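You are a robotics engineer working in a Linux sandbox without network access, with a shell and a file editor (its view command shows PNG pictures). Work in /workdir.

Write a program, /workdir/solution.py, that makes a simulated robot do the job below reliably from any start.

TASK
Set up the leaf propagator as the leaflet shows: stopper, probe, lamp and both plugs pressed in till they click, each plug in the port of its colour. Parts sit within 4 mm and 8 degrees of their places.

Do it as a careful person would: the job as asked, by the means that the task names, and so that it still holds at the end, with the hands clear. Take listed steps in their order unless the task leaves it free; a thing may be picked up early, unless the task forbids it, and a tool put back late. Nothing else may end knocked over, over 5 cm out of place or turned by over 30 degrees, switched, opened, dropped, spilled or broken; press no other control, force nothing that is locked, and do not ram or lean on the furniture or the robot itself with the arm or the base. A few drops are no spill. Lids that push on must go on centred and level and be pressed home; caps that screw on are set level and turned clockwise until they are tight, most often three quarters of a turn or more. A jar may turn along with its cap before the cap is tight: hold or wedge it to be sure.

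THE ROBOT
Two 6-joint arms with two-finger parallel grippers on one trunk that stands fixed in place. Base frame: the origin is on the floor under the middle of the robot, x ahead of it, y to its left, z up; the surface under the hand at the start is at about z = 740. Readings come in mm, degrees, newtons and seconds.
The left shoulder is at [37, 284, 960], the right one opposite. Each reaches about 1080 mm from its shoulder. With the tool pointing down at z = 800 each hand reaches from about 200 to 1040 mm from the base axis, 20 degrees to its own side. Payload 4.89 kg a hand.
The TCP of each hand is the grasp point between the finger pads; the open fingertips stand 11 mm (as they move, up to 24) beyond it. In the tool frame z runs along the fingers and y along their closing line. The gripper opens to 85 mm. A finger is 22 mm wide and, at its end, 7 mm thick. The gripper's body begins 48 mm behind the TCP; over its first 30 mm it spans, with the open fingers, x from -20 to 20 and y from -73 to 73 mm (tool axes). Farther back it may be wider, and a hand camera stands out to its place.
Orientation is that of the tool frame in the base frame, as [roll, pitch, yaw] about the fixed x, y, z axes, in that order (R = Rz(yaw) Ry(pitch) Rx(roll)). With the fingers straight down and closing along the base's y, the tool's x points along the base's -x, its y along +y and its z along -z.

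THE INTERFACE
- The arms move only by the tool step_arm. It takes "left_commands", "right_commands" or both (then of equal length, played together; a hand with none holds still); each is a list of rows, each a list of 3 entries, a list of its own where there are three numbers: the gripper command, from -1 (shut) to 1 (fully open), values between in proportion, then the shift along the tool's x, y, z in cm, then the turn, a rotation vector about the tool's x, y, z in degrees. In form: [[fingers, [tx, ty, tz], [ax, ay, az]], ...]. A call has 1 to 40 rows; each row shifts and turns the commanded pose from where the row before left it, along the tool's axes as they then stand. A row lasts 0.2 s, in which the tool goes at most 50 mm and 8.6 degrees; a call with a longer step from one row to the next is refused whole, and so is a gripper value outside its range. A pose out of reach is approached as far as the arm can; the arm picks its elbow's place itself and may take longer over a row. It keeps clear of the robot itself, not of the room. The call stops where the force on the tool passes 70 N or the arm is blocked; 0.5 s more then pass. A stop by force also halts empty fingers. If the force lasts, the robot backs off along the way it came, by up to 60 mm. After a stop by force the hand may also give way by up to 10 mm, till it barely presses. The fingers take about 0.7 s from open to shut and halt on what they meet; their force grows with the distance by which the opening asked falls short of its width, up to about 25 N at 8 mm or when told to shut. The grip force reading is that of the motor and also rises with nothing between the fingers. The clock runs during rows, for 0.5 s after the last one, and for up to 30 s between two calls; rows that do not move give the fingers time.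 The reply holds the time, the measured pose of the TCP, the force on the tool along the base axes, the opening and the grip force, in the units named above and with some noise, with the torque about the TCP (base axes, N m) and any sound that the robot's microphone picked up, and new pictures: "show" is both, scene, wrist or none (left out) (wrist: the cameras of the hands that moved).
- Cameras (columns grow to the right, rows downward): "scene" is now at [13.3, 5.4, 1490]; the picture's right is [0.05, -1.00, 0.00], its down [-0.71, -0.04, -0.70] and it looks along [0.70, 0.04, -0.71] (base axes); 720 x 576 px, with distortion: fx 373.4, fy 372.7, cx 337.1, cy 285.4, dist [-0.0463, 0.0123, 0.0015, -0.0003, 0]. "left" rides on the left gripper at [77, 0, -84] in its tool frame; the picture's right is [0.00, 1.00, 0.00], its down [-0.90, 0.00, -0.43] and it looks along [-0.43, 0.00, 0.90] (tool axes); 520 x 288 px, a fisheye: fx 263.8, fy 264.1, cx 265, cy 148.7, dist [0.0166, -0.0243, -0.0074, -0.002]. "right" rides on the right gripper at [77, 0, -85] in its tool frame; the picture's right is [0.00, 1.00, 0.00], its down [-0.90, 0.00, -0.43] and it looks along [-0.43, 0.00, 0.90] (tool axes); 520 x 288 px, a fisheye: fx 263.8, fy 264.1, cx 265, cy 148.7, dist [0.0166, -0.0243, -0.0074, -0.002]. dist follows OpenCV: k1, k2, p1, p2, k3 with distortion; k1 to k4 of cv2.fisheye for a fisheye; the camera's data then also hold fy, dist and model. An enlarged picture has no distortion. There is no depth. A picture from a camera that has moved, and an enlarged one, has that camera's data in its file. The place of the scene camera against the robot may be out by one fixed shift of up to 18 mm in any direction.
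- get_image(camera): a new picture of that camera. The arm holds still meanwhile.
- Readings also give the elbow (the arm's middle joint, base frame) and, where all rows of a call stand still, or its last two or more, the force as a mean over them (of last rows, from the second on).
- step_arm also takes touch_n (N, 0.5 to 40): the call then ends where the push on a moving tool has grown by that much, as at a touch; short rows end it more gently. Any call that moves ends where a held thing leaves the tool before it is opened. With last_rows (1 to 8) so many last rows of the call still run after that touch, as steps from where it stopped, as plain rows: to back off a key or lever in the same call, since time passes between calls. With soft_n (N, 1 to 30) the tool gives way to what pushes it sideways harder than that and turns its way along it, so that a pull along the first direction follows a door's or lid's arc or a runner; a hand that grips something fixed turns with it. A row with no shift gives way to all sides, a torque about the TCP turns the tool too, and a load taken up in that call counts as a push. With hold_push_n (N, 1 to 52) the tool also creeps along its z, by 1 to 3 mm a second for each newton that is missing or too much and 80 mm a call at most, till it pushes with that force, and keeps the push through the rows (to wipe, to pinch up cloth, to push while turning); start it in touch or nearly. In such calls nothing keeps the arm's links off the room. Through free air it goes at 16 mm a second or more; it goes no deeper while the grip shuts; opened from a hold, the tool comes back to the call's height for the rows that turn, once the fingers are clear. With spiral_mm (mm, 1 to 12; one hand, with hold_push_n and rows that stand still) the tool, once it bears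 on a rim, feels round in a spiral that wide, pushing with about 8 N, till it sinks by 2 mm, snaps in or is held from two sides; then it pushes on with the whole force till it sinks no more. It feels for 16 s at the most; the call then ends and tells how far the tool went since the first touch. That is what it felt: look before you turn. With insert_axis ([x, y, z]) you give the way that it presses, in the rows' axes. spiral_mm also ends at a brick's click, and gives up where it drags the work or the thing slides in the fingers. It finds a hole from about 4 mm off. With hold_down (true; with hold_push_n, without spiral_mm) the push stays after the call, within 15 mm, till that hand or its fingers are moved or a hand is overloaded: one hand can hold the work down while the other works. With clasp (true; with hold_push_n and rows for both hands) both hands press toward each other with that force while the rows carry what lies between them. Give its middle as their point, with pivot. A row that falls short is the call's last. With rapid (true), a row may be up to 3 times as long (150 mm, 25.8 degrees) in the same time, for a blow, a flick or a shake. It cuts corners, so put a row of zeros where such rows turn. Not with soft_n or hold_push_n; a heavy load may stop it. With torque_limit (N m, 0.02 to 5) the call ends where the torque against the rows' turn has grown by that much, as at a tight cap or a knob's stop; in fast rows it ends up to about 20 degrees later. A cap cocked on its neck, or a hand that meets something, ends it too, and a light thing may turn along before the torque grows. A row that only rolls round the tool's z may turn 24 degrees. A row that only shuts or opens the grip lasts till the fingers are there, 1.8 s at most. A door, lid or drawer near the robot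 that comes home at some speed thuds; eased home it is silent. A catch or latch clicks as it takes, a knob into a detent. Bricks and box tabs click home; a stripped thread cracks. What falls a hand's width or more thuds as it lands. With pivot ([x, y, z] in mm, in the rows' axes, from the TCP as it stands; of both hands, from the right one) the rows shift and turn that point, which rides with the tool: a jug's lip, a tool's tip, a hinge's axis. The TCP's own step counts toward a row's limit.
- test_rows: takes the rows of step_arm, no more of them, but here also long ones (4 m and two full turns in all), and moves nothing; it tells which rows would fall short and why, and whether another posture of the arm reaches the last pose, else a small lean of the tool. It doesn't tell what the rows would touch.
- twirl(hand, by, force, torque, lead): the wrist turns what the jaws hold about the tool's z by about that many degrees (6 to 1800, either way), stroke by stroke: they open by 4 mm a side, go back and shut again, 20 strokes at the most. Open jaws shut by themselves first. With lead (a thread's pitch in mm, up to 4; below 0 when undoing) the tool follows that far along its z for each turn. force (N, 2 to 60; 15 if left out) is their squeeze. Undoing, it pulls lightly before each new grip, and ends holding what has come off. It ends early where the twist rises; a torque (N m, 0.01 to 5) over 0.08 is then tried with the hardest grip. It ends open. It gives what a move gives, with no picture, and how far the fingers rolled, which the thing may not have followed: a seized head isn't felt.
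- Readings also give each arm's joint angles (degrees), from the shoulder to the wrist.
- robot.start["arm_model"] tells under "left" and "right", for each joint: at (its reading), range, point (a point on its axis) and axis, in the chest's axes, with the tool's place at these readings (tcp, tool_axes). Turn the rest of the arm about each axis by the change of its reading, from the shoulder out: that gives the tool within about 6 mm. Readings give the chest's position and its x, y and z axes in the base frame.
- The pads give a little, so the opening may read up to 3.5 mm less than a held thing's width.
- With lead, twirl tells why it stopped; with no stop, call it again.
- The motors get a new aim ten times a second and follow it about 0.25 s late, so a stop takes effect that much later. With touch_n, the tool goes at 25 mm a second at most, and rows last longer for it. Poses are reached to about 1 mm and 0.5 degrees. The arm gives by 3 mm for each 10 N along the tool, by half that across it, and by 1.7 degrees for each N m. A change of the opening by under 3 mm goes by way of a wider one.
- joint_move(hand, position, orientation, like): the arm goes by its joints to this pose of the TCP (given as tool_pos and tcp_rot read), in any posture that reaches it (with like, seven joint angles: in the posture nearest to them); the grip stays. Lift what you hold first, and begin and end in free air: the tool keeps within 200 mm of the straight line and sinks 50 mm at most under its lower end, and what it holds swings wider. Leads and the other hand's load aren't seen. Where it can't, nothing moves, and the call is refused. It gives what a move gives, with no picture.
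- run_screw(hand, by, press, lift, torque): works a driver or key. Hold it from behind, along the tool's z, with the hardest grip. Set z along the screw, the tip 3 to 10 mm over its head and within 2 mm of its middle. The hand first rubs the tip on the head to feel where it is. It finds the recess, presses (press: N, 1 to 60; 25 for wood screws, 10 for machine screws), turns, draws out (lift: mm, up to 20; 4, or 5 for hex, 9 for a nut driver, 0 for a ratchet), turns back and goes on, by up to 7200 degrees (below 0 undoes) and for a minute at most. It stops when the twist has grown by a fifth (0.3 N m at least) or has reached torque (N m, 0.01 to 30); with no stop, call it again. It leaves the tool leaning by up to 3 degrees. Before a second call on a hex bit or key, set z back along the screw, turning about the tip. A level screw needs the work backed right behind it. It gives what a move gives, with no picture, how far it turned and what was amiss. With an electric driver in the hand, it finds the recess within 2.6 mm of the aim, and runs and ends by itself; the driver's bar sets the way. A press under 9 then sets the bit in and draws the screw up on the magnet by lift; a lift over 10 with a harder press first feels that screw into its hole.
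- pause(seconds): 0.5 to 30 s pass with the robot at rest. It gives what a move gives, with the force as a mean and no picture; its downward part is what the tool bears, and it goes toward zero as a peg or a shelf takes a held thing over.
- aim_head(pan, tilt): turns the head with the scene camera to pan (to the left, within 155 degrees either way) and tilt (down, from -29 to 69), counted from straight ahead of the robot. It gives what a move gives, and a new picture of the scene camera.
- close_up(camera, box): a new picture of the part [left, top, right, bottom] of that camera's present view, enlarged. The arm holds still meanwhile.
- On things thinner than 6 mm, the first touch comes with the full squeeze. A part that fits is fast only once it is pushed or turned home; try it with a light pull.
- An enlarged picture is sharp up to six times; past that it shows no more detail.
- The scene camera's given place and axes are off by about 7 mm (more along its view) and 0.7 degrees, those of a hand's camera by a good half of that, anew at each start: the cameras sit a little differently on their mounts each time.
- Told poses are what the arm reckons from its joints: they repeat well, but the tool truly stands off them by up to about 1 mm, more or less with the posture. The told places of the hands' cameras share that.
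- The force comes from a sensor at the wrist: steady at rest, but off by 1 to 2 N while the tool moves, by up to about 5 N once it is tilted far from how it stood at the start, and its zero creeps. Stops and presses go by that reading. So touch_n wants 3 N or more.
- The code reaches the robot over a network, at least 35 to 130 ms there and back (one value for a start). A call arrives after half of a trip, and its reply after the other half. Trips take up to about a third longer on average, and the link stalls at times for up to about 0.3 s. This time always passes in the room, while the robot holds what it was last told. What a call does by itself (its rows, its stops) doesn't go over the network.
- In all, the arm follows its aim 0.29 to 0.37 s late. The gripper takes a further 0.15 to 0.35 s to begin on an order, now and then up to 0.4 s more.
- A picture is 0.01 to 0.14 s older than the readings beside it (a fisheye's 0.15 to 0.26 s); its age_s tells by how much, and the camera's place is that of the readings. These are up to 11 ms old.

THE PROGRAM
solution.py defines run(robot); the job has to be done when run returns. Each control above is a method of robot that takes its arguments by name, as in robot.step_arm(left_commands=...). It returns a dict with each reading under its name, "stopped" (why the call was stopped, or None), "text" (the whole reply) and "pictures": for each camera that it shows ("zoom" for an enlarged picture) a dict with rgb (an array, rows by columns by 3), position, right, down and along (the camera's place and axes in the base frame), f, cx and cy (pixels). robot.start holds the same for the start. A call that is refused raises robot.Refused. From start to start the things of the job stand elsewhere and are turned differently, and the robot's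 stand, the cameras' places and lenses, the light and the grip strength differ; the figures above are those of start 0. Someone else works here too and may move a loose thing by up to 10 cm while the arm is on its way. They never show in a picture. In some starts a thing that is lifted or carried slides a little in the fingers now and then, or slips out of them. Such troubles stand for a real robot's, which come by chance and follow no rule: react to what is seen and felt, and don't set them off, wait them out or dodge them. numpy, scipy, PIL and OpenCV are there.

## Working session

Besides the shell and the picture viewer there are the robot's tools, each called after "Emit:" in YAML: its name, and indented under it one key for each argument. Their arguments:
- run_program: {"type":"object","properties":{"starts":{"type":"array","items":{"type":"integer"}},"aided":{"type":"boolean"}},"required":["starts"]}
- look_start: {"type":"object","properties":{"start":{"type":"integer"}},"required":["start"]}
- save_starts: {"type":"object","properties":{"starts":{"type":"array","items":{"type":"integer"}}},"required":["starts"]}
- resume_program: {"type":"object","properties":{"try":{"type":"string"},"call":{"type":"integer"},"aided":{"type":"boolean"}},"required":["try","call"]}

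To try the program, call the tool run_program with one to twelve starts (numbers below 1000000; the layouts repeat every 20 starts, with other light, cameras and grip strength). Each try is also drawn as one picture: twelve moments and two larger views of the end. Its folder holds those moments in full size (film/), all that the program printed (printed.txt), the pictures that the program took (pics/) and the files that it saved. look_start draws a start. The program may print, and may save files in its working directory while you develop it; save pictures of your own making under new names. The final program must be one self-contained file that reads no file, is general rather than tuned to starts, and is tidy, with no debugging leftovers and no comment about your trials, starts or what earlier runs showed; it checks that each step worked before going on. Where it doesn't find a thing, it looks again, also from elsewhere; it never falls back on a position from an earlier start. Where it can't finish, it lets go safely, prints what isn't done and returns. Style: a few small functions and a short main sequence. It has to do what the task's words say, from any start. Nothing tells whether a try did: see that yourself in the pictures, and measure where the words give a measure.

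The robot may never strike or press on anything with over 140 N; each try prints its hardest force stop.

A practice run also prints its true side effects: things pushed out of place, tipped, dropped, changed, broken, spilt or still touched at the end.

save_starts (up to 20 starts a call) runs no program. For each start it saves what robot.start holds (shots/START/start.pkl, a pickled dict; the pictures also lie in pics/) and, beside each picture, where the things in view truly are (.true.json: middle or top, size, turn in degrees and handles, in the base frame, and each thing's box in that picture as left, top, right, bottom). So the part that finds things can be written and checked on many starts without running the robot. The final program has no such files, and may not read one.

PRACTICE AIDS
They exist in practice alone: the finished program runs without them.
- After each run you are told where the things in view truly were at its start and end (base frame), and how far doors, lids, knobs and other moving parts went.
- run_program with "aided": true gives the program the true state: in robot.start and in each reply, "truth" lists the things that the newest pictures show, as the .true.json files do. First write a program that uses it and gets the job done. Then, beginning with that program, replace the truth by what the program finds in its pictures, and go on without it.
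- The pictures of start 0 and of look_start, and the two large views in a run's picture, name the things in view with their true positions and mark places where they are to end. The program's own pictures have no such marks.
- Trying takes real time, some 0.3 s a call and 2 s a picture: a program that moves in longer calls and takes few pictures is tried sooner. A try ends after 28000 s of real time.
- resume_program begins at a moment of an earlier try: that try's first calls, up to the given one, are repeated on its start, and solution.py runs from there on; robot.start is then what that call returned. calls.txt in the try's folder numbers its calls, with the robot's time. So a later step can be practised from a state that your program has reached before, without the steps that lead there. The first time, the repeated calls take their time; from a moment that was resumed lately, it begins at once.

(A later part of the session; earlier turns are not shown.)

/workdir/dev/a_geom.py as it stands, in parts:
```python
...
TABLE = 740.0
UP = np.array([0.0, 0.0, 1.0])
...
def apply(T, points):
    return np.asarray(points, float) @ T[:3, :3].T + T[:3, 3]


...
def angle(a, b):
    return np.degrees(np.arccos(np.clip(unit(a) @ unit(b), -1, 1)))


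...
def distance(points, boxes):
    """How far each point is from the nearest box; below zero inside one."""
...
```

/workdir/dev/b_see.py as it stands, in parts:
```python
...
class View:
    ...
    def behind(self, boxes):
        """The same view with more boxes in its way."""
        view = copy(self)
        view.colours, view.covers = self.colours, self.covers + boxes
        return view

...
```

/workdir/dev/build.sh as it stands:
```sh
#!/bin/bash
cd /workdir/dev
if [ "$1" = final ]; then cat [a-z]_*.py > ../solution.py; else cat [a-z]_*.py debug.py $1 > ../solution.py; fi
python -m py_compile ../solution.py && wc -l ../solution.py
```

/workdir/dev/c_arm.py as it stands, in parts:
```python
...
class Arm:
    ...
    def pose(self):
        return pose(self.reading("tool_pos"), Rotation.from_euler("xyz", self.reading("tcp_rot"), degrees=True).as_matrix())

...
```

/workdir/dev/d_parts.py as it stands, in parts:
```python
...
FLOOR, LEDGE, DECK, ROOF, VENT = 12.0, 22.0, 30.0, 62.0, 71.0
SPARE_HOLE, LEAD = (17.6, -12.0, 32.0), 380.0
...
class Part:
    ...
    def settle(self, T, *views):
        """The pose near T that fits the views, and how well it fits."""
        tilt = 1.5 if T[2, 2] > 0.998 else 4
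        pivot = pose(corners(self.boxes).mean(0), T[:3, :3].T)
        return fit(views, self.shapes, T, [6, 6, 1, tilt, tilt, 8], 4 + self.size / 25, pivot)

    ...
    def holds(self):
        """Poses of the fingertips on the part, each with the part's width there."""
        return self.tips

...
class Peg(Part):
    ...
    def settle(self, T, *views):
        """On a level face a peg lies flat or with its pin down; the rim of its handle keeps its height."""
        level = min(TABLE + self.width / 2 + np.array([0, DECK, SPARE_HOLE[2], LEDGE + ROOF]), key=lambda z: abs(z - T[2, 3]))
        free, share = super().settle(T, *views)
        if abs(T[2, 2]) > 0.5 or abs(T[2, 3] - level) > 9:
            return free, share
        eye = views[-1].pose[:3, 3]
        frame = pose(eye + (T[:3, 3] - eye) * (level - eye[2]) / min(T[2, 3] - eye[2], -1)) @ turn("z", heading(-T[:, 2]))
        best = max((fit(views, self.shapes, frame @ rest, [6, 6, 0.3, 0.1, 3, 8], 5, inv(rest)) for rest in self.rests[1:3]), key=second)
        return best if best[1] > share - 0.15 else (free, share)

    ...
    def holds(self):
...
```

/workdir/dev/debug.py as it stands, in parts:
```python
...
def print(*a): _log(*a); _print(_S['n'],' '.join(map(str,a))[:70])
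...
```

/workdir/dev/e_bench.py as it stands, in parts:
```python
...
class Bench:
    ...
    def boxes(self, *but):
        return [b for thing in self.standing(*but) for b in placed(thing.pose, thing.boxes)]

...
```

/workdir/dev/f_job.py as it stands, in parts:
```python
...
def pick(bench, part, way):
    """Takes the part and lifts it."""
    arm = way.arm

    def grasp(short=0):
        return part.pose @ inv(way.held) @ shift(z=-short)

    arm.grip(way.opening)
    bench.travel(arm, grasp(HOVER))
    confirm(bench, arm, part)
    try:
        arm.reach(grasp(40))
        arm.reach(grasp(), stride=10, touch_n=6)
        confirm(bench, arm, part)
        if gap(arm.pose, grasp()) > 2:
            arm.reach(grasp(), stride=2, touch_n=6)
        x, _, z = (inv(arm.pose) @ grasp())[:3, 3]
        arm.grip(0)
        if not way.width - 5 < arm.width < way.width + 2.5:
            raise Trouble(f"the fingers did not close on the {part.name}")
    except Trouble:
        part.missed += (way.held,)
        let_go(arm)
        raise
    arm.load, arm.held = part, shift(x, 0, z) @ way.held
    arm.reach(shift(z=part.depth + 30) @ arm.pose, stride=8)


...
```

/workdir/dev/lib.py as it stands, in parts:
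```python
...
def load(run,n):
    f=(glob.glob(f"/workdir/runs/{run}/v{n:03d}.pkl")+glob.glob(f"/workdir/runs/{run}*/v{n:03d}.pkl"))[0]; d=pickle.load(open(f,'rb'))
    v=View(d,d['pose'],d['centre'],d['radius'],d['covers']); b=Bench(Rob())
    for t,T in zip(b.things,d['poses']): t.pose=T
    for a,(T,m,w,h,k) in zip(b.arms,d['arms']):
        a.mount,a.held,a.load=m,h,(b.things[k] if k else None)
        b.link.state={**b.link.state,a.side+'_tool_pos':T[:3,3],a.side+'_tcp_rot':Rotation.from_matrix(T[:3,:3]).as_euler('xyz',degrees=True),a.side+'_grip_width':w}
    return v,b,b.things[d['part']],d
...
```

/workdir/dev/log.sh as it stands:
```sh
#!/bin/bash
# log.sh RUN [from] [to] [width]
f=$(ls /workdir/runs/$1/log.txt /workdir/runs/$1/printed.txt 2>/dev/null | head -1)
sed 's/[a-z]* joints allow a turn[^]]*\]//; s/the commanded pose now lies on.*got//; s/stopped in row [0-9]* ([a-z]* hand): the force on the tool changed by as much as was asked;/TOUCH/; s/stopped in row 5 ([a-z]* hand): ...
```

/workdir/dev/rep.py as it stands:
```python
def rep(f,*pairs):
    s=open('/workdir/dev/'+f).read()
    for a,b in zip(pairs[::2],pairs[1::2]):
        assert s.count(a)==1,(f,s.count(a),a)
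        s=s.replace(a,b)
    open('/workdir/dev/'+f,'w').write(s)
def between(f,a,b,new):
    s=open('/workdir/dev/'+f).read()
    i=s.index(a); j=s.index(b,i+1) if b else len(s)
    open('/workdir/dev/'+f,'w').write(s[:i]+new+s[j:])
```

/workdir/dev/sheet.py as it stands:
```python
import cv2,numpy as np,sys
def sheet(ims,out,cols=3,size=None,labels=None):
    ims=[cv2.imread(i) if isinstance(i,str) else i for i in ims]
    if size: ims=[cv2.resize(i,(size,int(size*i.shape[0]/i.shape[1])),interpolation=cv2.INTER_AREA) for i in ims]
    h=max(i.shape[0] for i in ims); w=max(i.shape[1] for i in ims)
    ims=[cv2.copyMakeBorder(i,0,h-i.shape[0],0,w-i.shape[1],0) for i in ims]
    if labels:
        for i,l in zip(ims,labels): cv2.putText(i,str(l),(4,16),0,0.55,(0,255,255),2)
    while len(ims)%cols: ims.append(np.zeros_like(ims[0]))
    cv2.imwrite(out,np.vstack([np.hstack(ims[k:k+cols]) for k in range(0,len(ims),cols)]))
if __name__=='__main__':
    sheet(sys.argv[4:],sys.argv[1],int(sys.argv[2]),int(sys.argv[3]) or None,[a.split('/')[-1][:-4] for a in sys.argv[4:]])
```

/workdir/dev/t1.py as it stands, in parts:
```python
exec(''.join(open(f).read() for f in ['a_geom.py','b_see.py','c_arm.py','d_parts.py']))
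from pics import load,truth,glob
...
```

View /tmp/a.png

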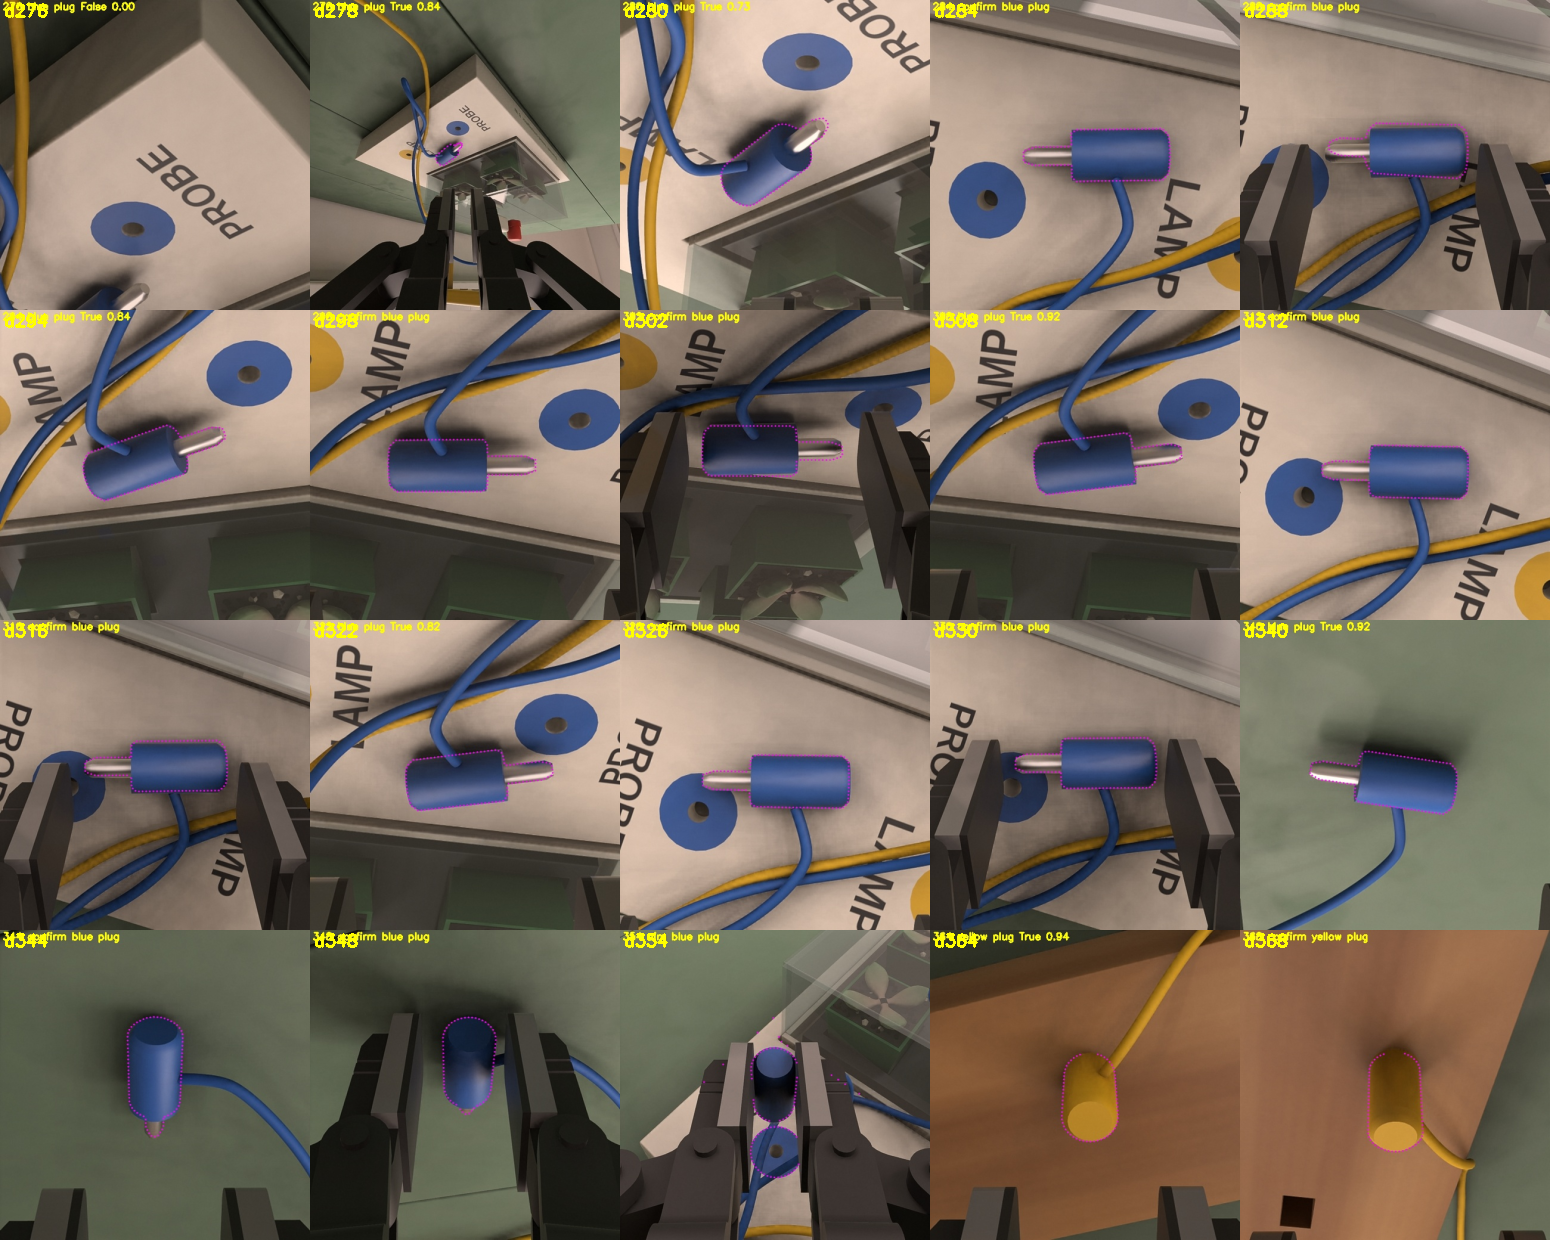

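```bash
cd /workdir/dev; export OMP_NUM_THREADS=1; cat > t12.py <<'E'
from lib import *
import re
rows=[]
for f in sorted(glob.glob('/workdir/runs/02[356]*/log.txt')):
    for l in open(f):
        m=re.match(r'\[(\d+) \d+s\] (see|confirm) (probe|blue plug|yellow plug|stopper) (True )?0',l)
        if not m or f.count('107'): continue
        v,b,p,d=load(f.split('/')[-2],int(m[1])); v=v.behind(b.boxes(p))
        if not p.lying: continue
        A,a=p.settle(p.pose,v); print(f.split('/')[-2],m[1],p.name,f'{A[2,3]:.1f} {angle(A[:3,2],UP):.0f} {a:.2f}')
E
python t12.py > /tmp/before.txt; python - <<'E'
from rep import *
rep('d_parts.py','''        level = min(TABLE + self.width / 2 + np.array([0, DECK, SPARE_HOLE[2], LEDGE + ROOF]), key=lambda z: abs(z - T[2, 3]))
        free, share = super().settle(T, *views)
        if abs(T[2, 2]) > 0.5 or abs(T[2, 3] - level) > 9:
            return free, share
        eye = views[-1].pose[:3, 3]
''','''        free, share = super().settle(T, *views)
        plumb = apply(T, self.length / 3 * UP) + (np.arange(9, -9, -0.2)[:, None] - self.width / 2) * UP
        ground = plumb[(distance(plumb, views[-1].covers) < 0) | (plumb[:, 2] < TABLE), 2]
        if abs(T[2, 2]) > 0.5 or not 0 < len(ground) < len(plumb):
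            return free, share
        eye, level = views[-1].pose[:3, 3], ground[0] + self.width / 2
''')
rep('f_job.py','''        if not way.width - 5 < arm.width < way.width + 2.5:''','''        if not min(map(second, part.holds())) - 5 < arm.width < way.width + 2.5:''')
E
python t12.py > /tmp/after.txt; paste /tmp/before.txt /tmp/after.txt | awk '{n=NF/2; if (($(n-2)-$(NF-2))^2>0.2 || ($(n-1)-$(NF-1))^2>25 || ($n-$NF)^2>0.01) print}'; wc -l /tmp/after.txt
```

```text
023_start110 365 blue plug 779.0 90 0.77	023_start110 365 blue plug 779.8 90 0.78
023_start110 369 blue plug 779.0 91 0.83	023_start110 369 blue plug 779.8 91 0.79
023_start114 282 blue plug 779.0 90 0.77	023_start114 282 blue plug 779.6 89 0.81
023_start114 286 blue plug 779.0 90 0.79	023_start114 286 blue plug 779.7 90 0.79
025_start121 34 stopper 781.4 89 0.17	025_start121 34 stopper 782.4 89 0.20
025_start121 235 probe 748.0 77 0.09	025_start121 235 probe 747.8 90 0.09
025_start121 280 blue plug 779.0 90 0.82	025_start121 280 blue plug 779.9 90 0.83
025_start121 284 blue plug 779.0 90 0.82	025_start121 284 blue plug 779.8 90 0.86
025_start121 288 blue plug 779.0 90 0.79	025_start121 288 blue plug 779.9 90 0.82
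025_start121 305 blue plug 779.0 89 0.72	025_start121 305 blue plug 777.1 89 0.68
025_start121 308 blue plug 779.0 91 0.84	025_start121 308 blue plug 777.1 91 0.74
025_start121 310 blue plug 779.0 91 0.82	025_start121 310 blue plug 777.0 91 0.76
025_start121 312 blue plug 779.0 91 0.77	025_start121 312 blue plug 777.0 91 0.77
025_start121 314 blue plug 779.0 91 0.83	025_start121 314 blue plug 777.0 91 0.76
025_start121 316 blue plug 779.0 91 0.81	025_start121 316 blue plug 777.0 91 0.78
025_start121 318 blue plug 779.0 91 0.83	025_start121 318 blue plug 777.0 91 0.77
025_start121 320 blue plug 779.0 91 0.80	025_start121 320 blue plug 777.2 91 0.77
025_start121 322 blue plug 779.0 91 0.83	025_start121 322 blue plug 777.2 91 0.77
025_start121 324 blue plug 779.0 92 0.80	025_start121 324 blue plug 777.0 91 0.79
025_start121 327 blue plug 779.0 91 0.81	025_start121 327 blue plug 777.2 91 0.75
025_start121 329 blue plug 779.0 91 0.81	025_start121 329 blue plug 777.2 91 0.78
025_start121 331 blue plug 779.0 91 0.78	025_start121 331 blue plug 777.0 91 0.76
025_start121 333 blue plug 779.0 91 0.77	025_start121 333 blue plug 777.0 91 0.77
025_start121 335 blue plug 779.0 91 0.78	025_start121 335 blue plug 777.0 91 0.78
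025_start123 271 blue plug 747.0 72 0.12	025_start123 271 blue plug 746.9 89 0.16
025_start123 275 blue plug 747.0 89 0.72	025_start123 275 blue plug 747.0 76 0.74
025_start124 34 stopper 781.4 72 0.11	025_start124 34 stopper 781.7 90 0.11
025_start126 259 probe 748.0 89 0.24	025_start126 259 probe 747.9 78 0.21
025_start126 340 blue plug 777.0 90 0.03	025_start126 340 blue plug 779.1 90 0.10
025_start127 57 probe 748.0 78 0.24	025_start127 57 probe 748.0 90 0.24
026_start121 280 blue plug 779.0 90 0.75	026_start121 280 blue plug 777.0 89 0.71
026_start121 284 blue plug 779.0 91 0.93	026_start121 284 blue plug 777.1 92 0.93
026_start121 288 blue plug 779.0 91 0.90	026_start121 288 blue plug 777.1 90 0.80
026_start121 294 blue plug 779.0 90 0.85	026_start121 294 blue plug 777.1 90 0.71
026_start121 298 blue plug 779.0 91 0.91	026_start121 298 blue plug 777.0 91 0.87
026_start121 302 blue plug 779.0 90 0.89	026_start121 302 blue plug 777.1 90 0.79
026_start121 308 blue plug 779.0 90 0.52	026_start121 308 blue plug 777.1 91 0.57
143 /tmp/after.txt
```

```bash
cd /workdir/dev; ./build.sh
```

```text
1467 ../solution.py
```

Emit:
run_program:
  starts: [128,131,132,133,135,143]

```text
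start 128: the program ran to its end; ended at 578 s after 308 calls; force stops 0; side effects: none; picture: runs/027_start128/film.png
truly, at the start (base frame, mm): cell grid middle [862.0, 72.0, 750.0], turned 110.0 degrees; leaf cutting cell middle [467.0, 338.0, 765.0], turned 25.0 degrees; leaf cutting cell middle [520.0, 113.0, 765.0], turned 78.0 degrees; leaf cutting cell middle [491.0, 199.0, 765.0], turned 116.0 degrees; leaf cutting cell middle [745.0, 141.0, 765.0], turned -104.0 degrees; clear dome middle [735.0, 338.0, 780.0], turned 0.0 degrees; vent stopper middle [755.0, -524.0, 774.0], turned -82.0 degrees; blue probe middle [654.0, -267.0, 748.0], turned 132.0 degrees; grow lamp middle [652.0, -306.0, 835.0], turned -82.0 degrees; yellow plug middle [700.0, -370.0, 779.0], turned -82.0 degrees; blue plug middle [716.0, -489.0, 779.0], turned -82.0 degrees; probe lead middle [602.0, -375.0, 755.0]; lamp lead middle [607.0, -355.0, 755.0]; parts block middle [717.0, -411.0, 756.0], turned -82.0 degrees; propagator base middle [649.0, -65.0, 755.0], turned -90.0 degrees
truly, at the end (base frame, mm): cell grid middle [634.0, -29.0, 762.0], turned 90.0 degrees; leaf cutting cell middle [665.0, -60.0, 777.0], turned 0.0 degrees; leaf cutting cell middle [666.0, 2.0, 777.0], turned 90.0 degrees; leaf cutting cell middle [603.0, -60.0, 777.0], turned 90.0 degrees; leaf cutting cell middle [604.0, 2.0, 777.0], turned -90.0 degrees; clear dome middle [635.0, -29.0, 802.0], turned -90.0 degrees; vent stopper middle [635.0, 11.0, 835.0], turned -104.0 degrees; blue probe middle [635.0, -69.0, 835.0], turned -163.0 degrees; grow lamp middle [667.0, -30.0, 835.0], turned -90.0 degrees; yellow plug middle [680.0, -143.0, 777.0], turned -145.0 degrees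; blue plug middle [604.0, -143.0, 777.0], turned -156.0 degrees
308 Not done: nothing

start 131: the program ran to its end; ended at 783 s after 368 calls; force stops 0; side effects: none; picture: runs/027_start131/film.png
truly, at the start (base frame, mm): cell grid middle [914.0, 208.0, 750.0], turned -98.0 degrees; leaf cutting cell middle [466.0, 182.0, 765.0], turned 72.0 degrees; leaf cutting cell middle [736.0, 249.0, 765.0], turned -50.0 degrees; leaf cutting cell middle [618.0, 354.0, 765.0], turned -45.0 degrees; leaf cutting cell middle [902.0, 58.0, 765.0], turned -139.0 degrees; clear dome middle [875.0, 442.0, 780.0], turned -154.0 degrees; vent stopper middle [779.0, -412.0, 774.0], turned -84.0 degrees; blue probe middle [665.0, -304.0, 748.0], turned 123.0 degrees; grow lamp middle [682.0, -191.0, 835.0], turned -84.0 degrees; yellow plug middle [729.0, -256.0, 779.0], turned -84.0 degrees; blue plug middle [741.0, -376.0, 779.0], turned -84.0 degrees; probe lead middle [615.0, -363.0, 753.0]; lamp lead middle [637.0, -238.0, 755.0]; parts block middle [745.0, -297.0, 756.0], turned -84.0 degrees; propagator base middle [698.0, 35.0, 755.0], turned -90.0 degrees; propagator leaflet middle [964.0, -268.0, 873.0], turned -97.0 degrees
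truly, at the end (base frame, mm): cell grid middle [686.0, 70.0, 762.0], turned -90.0 degrees; leaf cutting cell middle [717.0, 101.0, 777.0], turned 91.0 degrees; leaf cutting cell middle [655.0, 101.0, 777.0], turned -90.0 degrees; leaf cutting cell middle [717.0, 39.0, 777.0], turned -89.0 degrees; leaf cutting cell middle [655.0, 39.0, 777.0], turned -180.0 degrees; clear dome middle [685.0, 71.0, 802.0], turned -90.0 degrees; vent stopper middle [685.0, 111.0, 835.0], turned -80.0 degrees; blue probe middle [685.0, 31.0, 835.0], turned 160.0 degrees; grow lamp middle [716.0, 71.0, 835.0], turned -90.0 degrees; yellow plug middle [730.0, -43.0, 777.0], turned -122.0 degrees; blue plug middle [655.0, -43.0, 777.0], turned -158.0 degrees
259 Trying again: the left hand fell short: None
266 Trying again: the left hand fell short: None
273 Trying again: the left hand fell short: None
280 Trying again: the left hand fell short: None
368 Not done: nothing

start 132: the program ran to its end; ended at 682 s after 347 calls; force stops 0; side effects: none; picture: runs/027_start132/film.png
truly, at the start (base frame, mm): cell grid middle [988.0, 9.0, 750.0], turned 45.0 degrees; leaf cutting cell middle [712.0, 304.0, 765.0], turned 118.0 degrees; leaf cutting cell middle [849.0, 144.0, 765.0], turned 19.0 degrees; leaf cutting cell middle [646.0, 184.0, 765.0], turned 57.0 degrees; leaf cutting cell middle [690.0, 395.0, 765.0], turned -89.0 degrees; clear dome middle [870.0, 302.0, 780.0], turned -69.0 degrees; vent stopper middle [850.0, -508.0, 774.0], turned -93.0 degrees; grow lamp middle [788.0, -275.0, 835.0], turned -93.0 degrees; yellow plug middle [823.0, -347.0, 779.0], turned -93.0 degrees; blue plug middle [818.0, -467.0, 779.0], turned -93.0 degrees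; lamp lead middle [735.0, -315.0, 755.0]; probe lead middle [804.0, -375.0, 768.0]; parts block middle [834.0, -390.0, 756.0], turned -93.0 degrees; propagator base middle [749.0, -115.0, 755.0], turned -90.0 degrees
truly, at the end (base frame, mm): cell grid middle [734.0, -80.0, 762.0], turned 0.0 degrees; leaf cutting cell middle [766.0, -110.0, 777.0], turned 90.0 degrees; leaf cutting cell middle [704.0, -111.0, 777.0], turned 0.0 degrees; leaf cutting cell middle [766.0, -48.0, 777.0], turned 90.0 degrees; leaf cutting cell middle [704.0, -48.0, 777.0], turned -91.0 degrees; clear dome middle [734.0, -80.0, 802.0], turned -90.0 degrees; vent stopper middle [734.0, -40.0, 835.0], turned -92.0 degrees; blue probe middle [734.0, -120.0, 835.0], turned -109.0 degrees; grow lamp middle [767.0, -80.0, 835.0], turned -90.0 degrees; yellow plug middle [780.0, -193.0, 777.0], turned -120.0 degrees; blue plug middle [705.0, -193.0, 777.0], turned -156.0 degrees
263 Trying again: the probe has turned too far in the fingers
347 Not done: nothing

start 133: the program ran to its end; ended at 708 s after 356 calls; force stops 0; side effects: none; picture: runs/027_start133/film.png
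truly, at the start (base frame, mm): cell grid middle [678.0, 230.0, 750.0], turned 176.0 degrees; leaf cutting cell middle [641.0, 423.0, 765.0], turned -16.0 degrees; leaf cutting cell middle [560.0, 265.0, 765.0], turned 88.0 degrees; leaf cutting cell middle [356.0, 359.0, 765.0], turned 168.0 degrees; leaf cutting cell middle [438.0, 130.0, 765.0], turned -7.0 degrees; clear dome middle [851.0, 412.0, 780.0], turned 69.0 degrees; vent stopper middle [726.0, -382.0, 774.0], turned -94.0 degrees; blue probe middle [629.0, -372.0, 748.0], turned -97.0 degrees; grow lamp middle [670.0, -148.0, 835.0], turned -94.0 degrees; yellow plug middle [704.0, -220.0, 779.0], turned -94.0 degrees; blue plug middle [695.0, -340.0, 779.0], turned -89.0 degrees; propagator base middle [599.0, 35.0, 755.0], turned -90.0 degrees; probe lead middle [590.0, -317.0, 757.0]; lamp lead middle [616.0, -186.0, 755.0]; parts block middle [713.0, -264.0, 756.0], turned -94.0 degrees
truly, at the end (base frame, mm): cell grid middle [586.0, 70.0, 762.0], turned 180.0 degrees; leaf cutting cell middle [554.0, 39.0, 777.0], turned 0.0 degrees; leaf cutting cell middle [617.0, 39.0, 777.0], turned 90.0 degrees; leaf cutting cell middle [616.0, 102.0, 777.0], turned -180.0 degrees; leaf cutting cell middle [555.0, 101.0, 777.0], turned 0.0 degrees; clear dome middle [585.0, 69.0, 802.0], turned -90.0 degrees; vent stopper middle [585.0, 109.0, 835.0], turned -101.0 degrees; blue probe middle [585.0, 29.0, 835.0], turned 80.0 degrees; grow lamp middle [617.0, 70.0, 835.0], turned -90.0 degrees; yellow plug middle [630.0, -43.0, 777.0], turned -51.0 degrees; blue plug middle [555.0, -43.0, 777.0], turned -120.0 degrees
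356 Not done: nothing

start 135: the program ran to its end; ended at 611 s after 315 calls; force stops 0; side effects: none; picture: runs/027_start135/film.png
truly, at the start (base frame, mm): cell grid middle [732.0, 254.0, 750.0], turned 164.0 degrees; leaf cutting cell middle [471.0, 407.0, 765.0], turned -162.0 degrees; leaf cutting cell middle [454.0, 171.0, 765.0], turned -100.0 degrees; leaf cutting cell middle [742.0, 24.0, 765.0], turned 15.0 degrees; leaf cutting cell middle [811.0, 111.0, 765.0], turned 0.0 degrees; clear dome middle [617.0, 471.0, 780.0], turned 154.0 degrees; vent stopper middle [671.0, -450.0, 774.0], turned -95.0 degrees; blue probe middle [710.0, -280.0, 775.0], turned -20.0 degrees; grow lamp middle [618.0, -215.0, 835.0], turned -95.0 degrees; yellow plug middle [651.0, -288.0, 779.0], turned -95.0 degrees; blue plug middle [641.0, -407.0, 779.0], turned -95.0 degrees; propagator base middle [598.0, 35.0, 755.0], turned -90.0 degrees; probe lead middle [584.0, -361.0, 763.0]; parts block middle [659.0, -331.0, 756.0], turned -95.0 degrees; lamp lead middle [564.0, -253.0, 755.0]; propagator leaflet middle [848.0, -336.0, 873.0], turned -95.0 degrees
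truly, at the end (base frame, mm): cell grid middle [586.0, 70.0, 762.0], turned -180.0 degrees; leaf cutting cell middle [616.0, 40.0, 777.0], turned -180.0 degrees; leaf cutting cell middle [616.0, 102.0, 777.0], turned -90.0 degrees; leaf cutting cell middle [554.0, 40.0, 777.0], turned 0.0 degrees; leaf cutting cell middle [556.0, 101.0, 777.0], turned 0.0 degrees; clear dome middle [584.0, 71.0, 802.0], turned -90.0 degrees; vent stopper middle [585.0, 111.0, 835.0], turned -78.0 degrees; blue probe middle [584.0, 31.0, 835.0], turned 6.0 degrees; grow lamp middle [617.0, 70.0, 835.0], turned -90.0 degrees; yellow plug middle [630.0, -43.0, 776.0], turned -126.0 degrees; blue plug middle [555.0, -43.0, 777.0], turned -26.0 degrees; parts block middle [659.0, -331.0, 756.0], turned -95.0 degrees
232 Trying again: the probe is not where it was
315 Not done: nothing

start 143: the program ran to its end; ended at 1167 s after 566 calls; force stops 0; side effects: none; picture: runs/027_start143/film.png
truly, at the start (base frame, mm): cell grid middle [866.0, -31.0, 750.0], turned 122.0 degrees; leaf cutting cell middle [614.0, 107.0, 765.0], turned 103.0 degrees; leaf cutting cell middle [734.0, 113.0, 765.0], turned 43.0 degrees; leaf cutting cell middle [768.0, 227.0, 765.0], turned 20.0 degrees; leaf cutting cell middle [902.0, 151.0, 765.0], turned -99.0 degrees; clear dome middle [420.0, 373.0, 780.0], turned -96.0 degrees; vent stopper middle [782.0, -490.0, 774.0], turned -90.0 degrees; blue probe middle [776.0, -122.0, 748.0], turned 7.0 degrees; grow lamp middle [709.0, -260.0, 835.0], turned -90.0 degrees; yellow plug middle [748.0, -330.0, 779.0], turned -90.0 degrees; blue plug middle [832.0, -123.0, 747.0], turned 7.0 degrees; lamp lead middle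 [658.0, -303.0, 755.0]; parts block middle [760.0, -373.0, 756.0], turned -90.0 degrees; propagator base middle [649.0, -65.0, 755.0], turned -90.0 degrees; probe lead middle [810.0, -220.0, 758.0]
truly, at the end (base frame, mm): cell grid middle [635.0, -30.0, 762.0], turned 90.0 degrees; leaf cutting cell middle [666.0, -61.0, 777.0], turned 90.0 degrees; leaf cutting cell middle [603.0, -60.0, 777.0], turned 0.0 degrees; leaf cutting cell middle [603.0, 2.0, 777.0], turned -1.0 degrees; leaf cutting cell middle [665.0, 2.0, 777.0], turned -90.0 degrees; clear dome middle [635.0, -30.0, 802.0], turned -89.0 degrees; vent stopper middle [634.0, 10.0, 835.0], turned -90.0 degrees; blue probe middle [635.0, -70.0, 835.0], turned -66.0 degrees; grow lamp middle [666.0, -30.0, 835.0], turned -90.0 degrees; yellow plug middle [748.0, -330.0, 779.0], turned -105.0 degrees; blue plug middle [532.0, -324.0, 747.0], turned 64.0 degrees; probe lead middle [596.0, -215.0, 774.0]
250 Trying again: the fingers did not close on the probe
331 Trying again: the blue plug is not where it was
353 Trying again: the right hand fell short: stopped in row 4 (right hand)
383 Trying again: the blue plug is not where it was
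398 Trying again: the fingers did not close on the blue plug
413 Trying again: the fingers did not close on the blue plug
424 Trying again: the right hand fell short: stopped in row 5 (right hand)
438 Trying again: the fingers did not close on the blue plug
452 Trying again: the fingers did not close on the blue plug
465 Trying again: the blue plug is not where it was
481 Trying again: the fingers did not close on the blue plug
505 Trying again: the blue plug did not go in
521 Trying again: the blue plug is not where it was
531 Trying again: the blue plug is not where it was
564 Trying again: the blue plug is not where it was
564 Stopped: the blue plug could not be put in its place
566 Not done: blue plug, yellow plug
```

```bash
cd /workdir/dev; export OMP_NUM_THREADS=1; ./log.sh 027_start143 280 566 170
```

```text
[281 1218s] see blue plug True 0.86 [ 814.2 -143.5 746.9] yaw -70.1 tilt 88.1 
[281 1220s] plan blue plug right roll -78>-41 lean 38>50 open 22 [ 748.1 -389.6 772.4] yaw -149.9 tilt 0.3
[285 1233s] confirm blue plug 0.72 moved [-0.2 0.1 0.2] tilt 89 
[289 1250s] confirm blue plug 0.48 moved [ 0.1 -0. -0.1] tilt 89 
[294 1339s] aim blue plug 0.77 held moved [ 0.8 -3. 0.3] [ 4.3 0.3 -5.6] holder 0.57 moved [-0.6 0. -0.1] 
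[296 1368s] right 12 {'touch_n': 4} [ 733.2 -399.1 807.7] F [-1.1 0.5 2.2] w 13.2 | TOUCH 
[301 1400s] see lamp True 0.95 [ 769.4 -260.4 771.5] yaw -89.6 tilt 1.9 
[301 1401s] plan lamp right roll 2>20 lean 2>0 open 42 [724.9 -30.2 769.7] yaw -90.0 tilt 0.0
[305 1411s] confirm lamp 0.93 moved [ 0.4 0.6 -0. ] tilt 2 
[309 1419s] confirm lamp 0.86 moved [-0.1 -0.2 -0. ] tilt 2 
[314 1459s] aim lamp 0.74 held moved [-0.2 0. -0.6] [ 0. 0.2 -0.1] holder 0.91 moved [-0.1 0.4 -0. ] 
[316 1483s] right 16 {'touch_n': 4} [729.8 -29.8 915.6] F [ 1.6 1. -1.5] w 22.1 | heard: snap TOUCH 
[318 1488s] === install blue plug
[321 1497s] see blue plug True 0.85 [ 738.3 -373. 779.1] yaw -90.6 tilt 88.5 
[321 1497s] plan blue plug right roll 97>32 lean 18>70 open 22 [ 604.9 -143.2 769.7] yaw -69.8 tilt 0.0
[325 1510s] confirm blue plug 0.85 moved [-0.2 -0.3 0.3] tilt 85 
[329 1533s] confirm blue plug 0.04 moved [0. 0. 0.] tilt 85 
[331 1558s] Trying again: the blue plug is not where it was
[334 1571s] see blue plug True 0.85 [ 729.8 -380. 779.1] yaw 79.7 tilt 90.5 
[334 1572s] plan blue plug right roll 106>32 lean 21>70 open 22 [ 604.9 -143.2 769.7] yaw -69.8 tilt 0.0
[338 1586s] confirm blue plug 0.78 moved [-0.1 -0. 0. ] tilt 90 
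[342 1606s] confirm blue plug 0.96 moved [-3.2 -4.5 0.1] tilt 91 
[348 1703s] aim blue plug 0.50 held moved [-1.1 -2.8 -1.2] [ 3.2 -0.6 6.2] holder 0.87 moved [ 1.3 -0.4 -0.1] 
[350 1726s] right 30 {'touch_n': 4} [ 612.3 -174.4 813.6] F [0.3 1. 3.4] w 13.7 | TOUCH 
[351 1734s] right 4 [ 612.1 -164.1 812.5] F [ 0.6 0.8 -1.5] w 0.0 | stopped in row 4 (right hand): the held thing left the tool
[353 1746s] Trying again: the right hand fell short: stopped in row 4 (right hand): the held thing left the tool
[355 1750s] see blue plug True 0.74 [ 608.1 -136.6 776.6] yaw -50.2 tilt 72.2 
[355 1751s] plan blue plug None
[355 1752s] plan blue plug right roll 47>-2 lean 38>38 open 22 [ 492.1 -305.4 746.3] yaw 0.0 tilt 72.1
[359 1765s] confirm blue plug 0.58 moved [ 0.7 -1.1 0. ] tilt 88 
[363 1789s] confirm blue plug 0.53 moved [ 0.2 -0.3 0.1] tilt 89 
[368 1844s] right 19 {'touch_n': 4} [ 488.2 -305.6 769. ] F [0.6 1. 0.7] w 13.7 | TOUCH 
[373 1892s] see blue plug True 0.78 [ 496.2 -300.2 747. ] yaw -65.6 tilt 89.7 
[373 1894s] plan blue plug right roll -92>-100 lean 40>50 open 22 [ 605.9 -143.5 769.6] yaw -90.1 tilt 0.0
[377 1938s] confirm blue plug 0.77 moved [ 2. 1.8 -0.1] tilt 89 
[381 1953s] confirm blue plug 0.13 moved [0. 0. 0.] tilt 89 
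[383 1961s] Trying again: the blue plug is not where it was
[386 1974s] see blue plug True 0.81 [ 505.8 -302.2 746.9] yaw -58.2 tilt 88.4 
[386 1976s] plan blue plug right roll -99>-104 lean 33>55 open 22 [ 605.9 -143.5 769.6] yaw -90.1 tilt 0.0
[390 1993s] confirm blue plug 0.79 moved [-0.5 -0. 0.4] tilt 89 
[394 2010s] confirm blue plug 0.77 moved [ 3. -3.1 -0.4] tilt 90 
[396 2029s] right 1 [ 493.8 -277.4 770.9] F [ 0. -0.3 1.7] w 0.0 | stopped in row 1 (right hand): the held thing left the tool
[398 2039s] Trying again: the fingers did not close on the blue plug
[401 2050s] see blue plug True 0.80 [ 517.7 -308.6 746.9] yaw -50.2 tilt 89.8 
[401 2052s] plan blue plug right roll -117>-125 lean 40>50 open 22 [ 605.9 -143.5 769.6] yaw -70.1 tilt 0.0
[405 2067s] confirm blue plug 0.71 moved [-0.3 0.2 -0.2] tilt 88 
[409 2086s] confirm blue plug 0.82 moved [ 1.6 -2.9 0.2] tilt 88 
[411 2099s] right 1 [ 496.1 -285.2 769.6] F [-0.9 -0.1 1.9] w 0.0 | stopped in row 1 (right hand): the held thing left the tool
[413 2110s] Trying again: the fingers did not close on the blue plug
[416 2124s] see blue plug True 0.87 [ 519.7 -317.5 747. ] yaw -53.6 tilt 88.5 
[416 2126s] plan blue plug right roll 68>55 lean 38>50 open 22 [ 605.9 -143.5 769.6] yaw -70.1 tilt 0.0
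[420 2145s] confirm blue plug 0.92 moved [ 0.1 0.1 -0.1] tilt 90 
[422 2154s] right 5 {'touch_n': 6} [ 500.1 -287.9 767.1] F [ 0. -0.3 2.4] w 22.1 | TOUCH 
[424 2166s] Trying again: the right hand fell short: TOUCH 
[427 2181s] see blue plug True 0.86 [ 526.7 -319.3 746.9] yaw -50.0 tilt 88.8 
[427 2183s] plan blue plug right roll -115>-114 lean 54>35 open 22 [ 605.9 -143.5 769.6] yaw -70.1 tilt 0.0
[431 2199s] confirm blue plug 0.70 moved [-0.3 0. 0.1] tilt 90 
[435 2212s] confirm blue plug 0.05 moved [-0. 0. 0.] tilt 90 
[438 2228s] Trying again: the fingers did not close on the blue plug
[441 2239s] see blue plug True 0.87 [ 540.6 -301.3 747. ] yaw -30.8 tilt 89.0 
[441 2240s] plan blue plug right roll -133>-121 lean 44>45 open 22 [ 605.9 -143.5 769.6] yaw -70.1 tilt 0.0
[445 2256s] confirm blue plug 0.72 moved [-0.1 -0. 0. ] tilt 90 
[449 2273s] confirm blue plug 0.20 moved [ 0. 0. -0.] tilt 90 
[452 2293s] Trying again: the fingers did not close on the blue plug
[455 2305s] see blue plug True 0.94 [ 548.5 -309.3 747. ] yaw -70.7 tilt 89.3 
[455 2307s] plan blue plug right roll -81>-68 lean 44>45 open 22 [ 605.9 -143.5 769.6] yaw -110.1 tilt 0.0
[459 2320s] confirm blue plug 0.62 moved [-0.3 -0.1 0.2] tilt 88 
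[463 2334s] confirm blue plug 0.01 moved [0. 0. 0.] tilt 88 
[465 2349s] Trying again: the blue plug is not where it was
[468 2362s] see blue plug True 0.85 [ 558.7 -312.5 746.8] yaw -56.0 tilt 89.0 
[468 2363s] plan blue plug right roll -105>-104 lean 34>55 open 22 [ 605.9 -143.5 769.6] yaw -90.1 tilt 0.0
[472 2378s] confirm blue plug 0.71 moved [-0.2 0. 0.1] tilt 89 
[476 2393s] confirm blue plug 0.60 moved [ 4.2 -3.1 -0. ] tilt 73 
[481 2451s] Trying again: the fingers did not close on the blue plug
[484 2461s] see blue plug True 0.89 [ 573. -315.7 747. ] yaw -46.5 tilt 88.8 
[484 2462s] plan blue plug right roll 51>32 lean 19>70 open 22 [ 605.9 -143.5 769.6] yaw -70.1 tilt 0.0
[488 2474s] confirm blue plug 0.78 moved [-0.1 -0. -0. ] tilt 89 
[492 2486s] confirm blue plug 0.91 moved [ 3.7 -0.3 0. ] tilt 92 
[498 2555s] aim blue plug 0.70 held moved [-1.1 2.3 -0.9] [-2.4 -0.3 -4.9] holder 0.77 moved [ 0.4 -0.1 -0. ] 
[500 2603s] right 30 {'touch_n': 4} [ 613.1 -162.7 816.3] F [-0.2 1.2 -1.9] w 14.1 | 
[502 2620s] right 12 {'touch_n': 4} [ 613.4 -162.1 812.5] F [ 0.3 1.1 -0.7] w 14.1 | TOUCH 
[503 2693s] right 5 {'hold_push_n': 20, , 'spiral_mm': 4} [ 607.8 -158.9 809.2] F [-0.2 1.1 -1.6] w 0.0 | went: [-5.5, 3.3, -3.3] the held thing left the tool
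[505 2699s] Trying again: the blue plug did not go in
[507 2703s] see blue plug False 0.00 [ 599.5 -140.5 740. ] yaw -67.7 tilt 0.3 
[509 2710s] see blue plug True 0.97 [ 598.1 -131.3 776.5] yaw -99.7 tilt 71.0 
[511 2716s] see blue plug True 0.72 [ 597.2 -121.3 770.8] yaw -77.2 tilt 20.6 
[511 2719s] plan blue plug right roll -62>-51 lean 20>20 open 34 [ 606.1 -143.5 769.6] yaw -90.2 tilt 0.0
[515 2742s] confirm blue plug 0.37 moved [ 0.2 -2. -0.3] tilt 15 
[519 2771s] confirm blue plug 0.08 moved [0. 0. 0.] tilt 15 
[521 2792s] Trying again: the blue plug is not where it was
[523 2800s] see blue plug False 0.00 [ 597.4 -123.3 770.5] yaw -69.3 tilt 15.1 
[525 2817s] see blue plug True 0.83 [ 597.9 -133. 776.5] yaw -141.0 tilt 88.7 
[527 2831s] see blue plug True 0.75 [ 598. -132.3 776.5] yaw -138.9 tilt 89.8 
[527 2832s] plan blue plug None
[527 2835s] plan blue plug right roll -125>100 lean 20>20 open 47 [ 532.7 -305.5 747. ] yaw 0.0 tilt 90.0
[531 2895s] confirm blue plug 0.15 moved [0. 0. 0.] tilt 90 
[531 2895s] Trying again: the blue plug is not where it was
[534 2911s] see blue plug True 0.75 [ 605.8 -140.5 776.4] yaw -118.2 tilt 89.4 
[534 2912s] plan blue plug None
[534 2916s] plan blue plug left roll 79>-72 lean 21>20 open 22 [ 532.3 -324.2 747. ] yaw 30.0 tilt 90.0
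[539 2955s] confirm blue plug 0.80 moved [-0.9 -0.8 0.3] tilt 90 
[543 2966s] confirm blue plug 0.47 moved [-0.1 -0.1 0.1] tilt 90 
[548 3034s] left 19 {'touch_n': 4} [ 541.1 -319. 767.6] F [1.3 1.1 2.5] w 13.7 | TOUCH 
[554 3061s] see blue plug True 0.84 [ 534.1 -326.8 746.8] yaw 176.2 tilt 90.9 
[554 3062s] plan blue plug right roll -2>33 lean 21>70 open 22 [ 606.1 -143.5 769.6] yaw -70.2 tilt 0.0
[558 3075s] confirm blue plug 0.76 moved [ 0.4 -0.4 -0.4] tilt 91 
[562 3091s] confirm blue plug 0.08 moved [0. 0. 0.] tilt 91 
[564 3106s] Trying again: the blue plug is not where it was
[564 3106s] Stopped: the blue plug could not be put in its place
[566 3112s] Not done: blue plug, yellow plug
[566 3112s] end
```

```bash
cd /workdir/dev; export OMP_NUM_THREADS=1; R=/workdir/runs/027_start143; python sheet.py /tmp/a.png 6 260 $(for n in 285 289 294 325 329 338 342 348 377 381 390 394 405 409 420 431 435 445 449 459 463 472 476 488 492 498 558 562; do echo $R/d$n.jpg; done)
```

```text
(no output)
```

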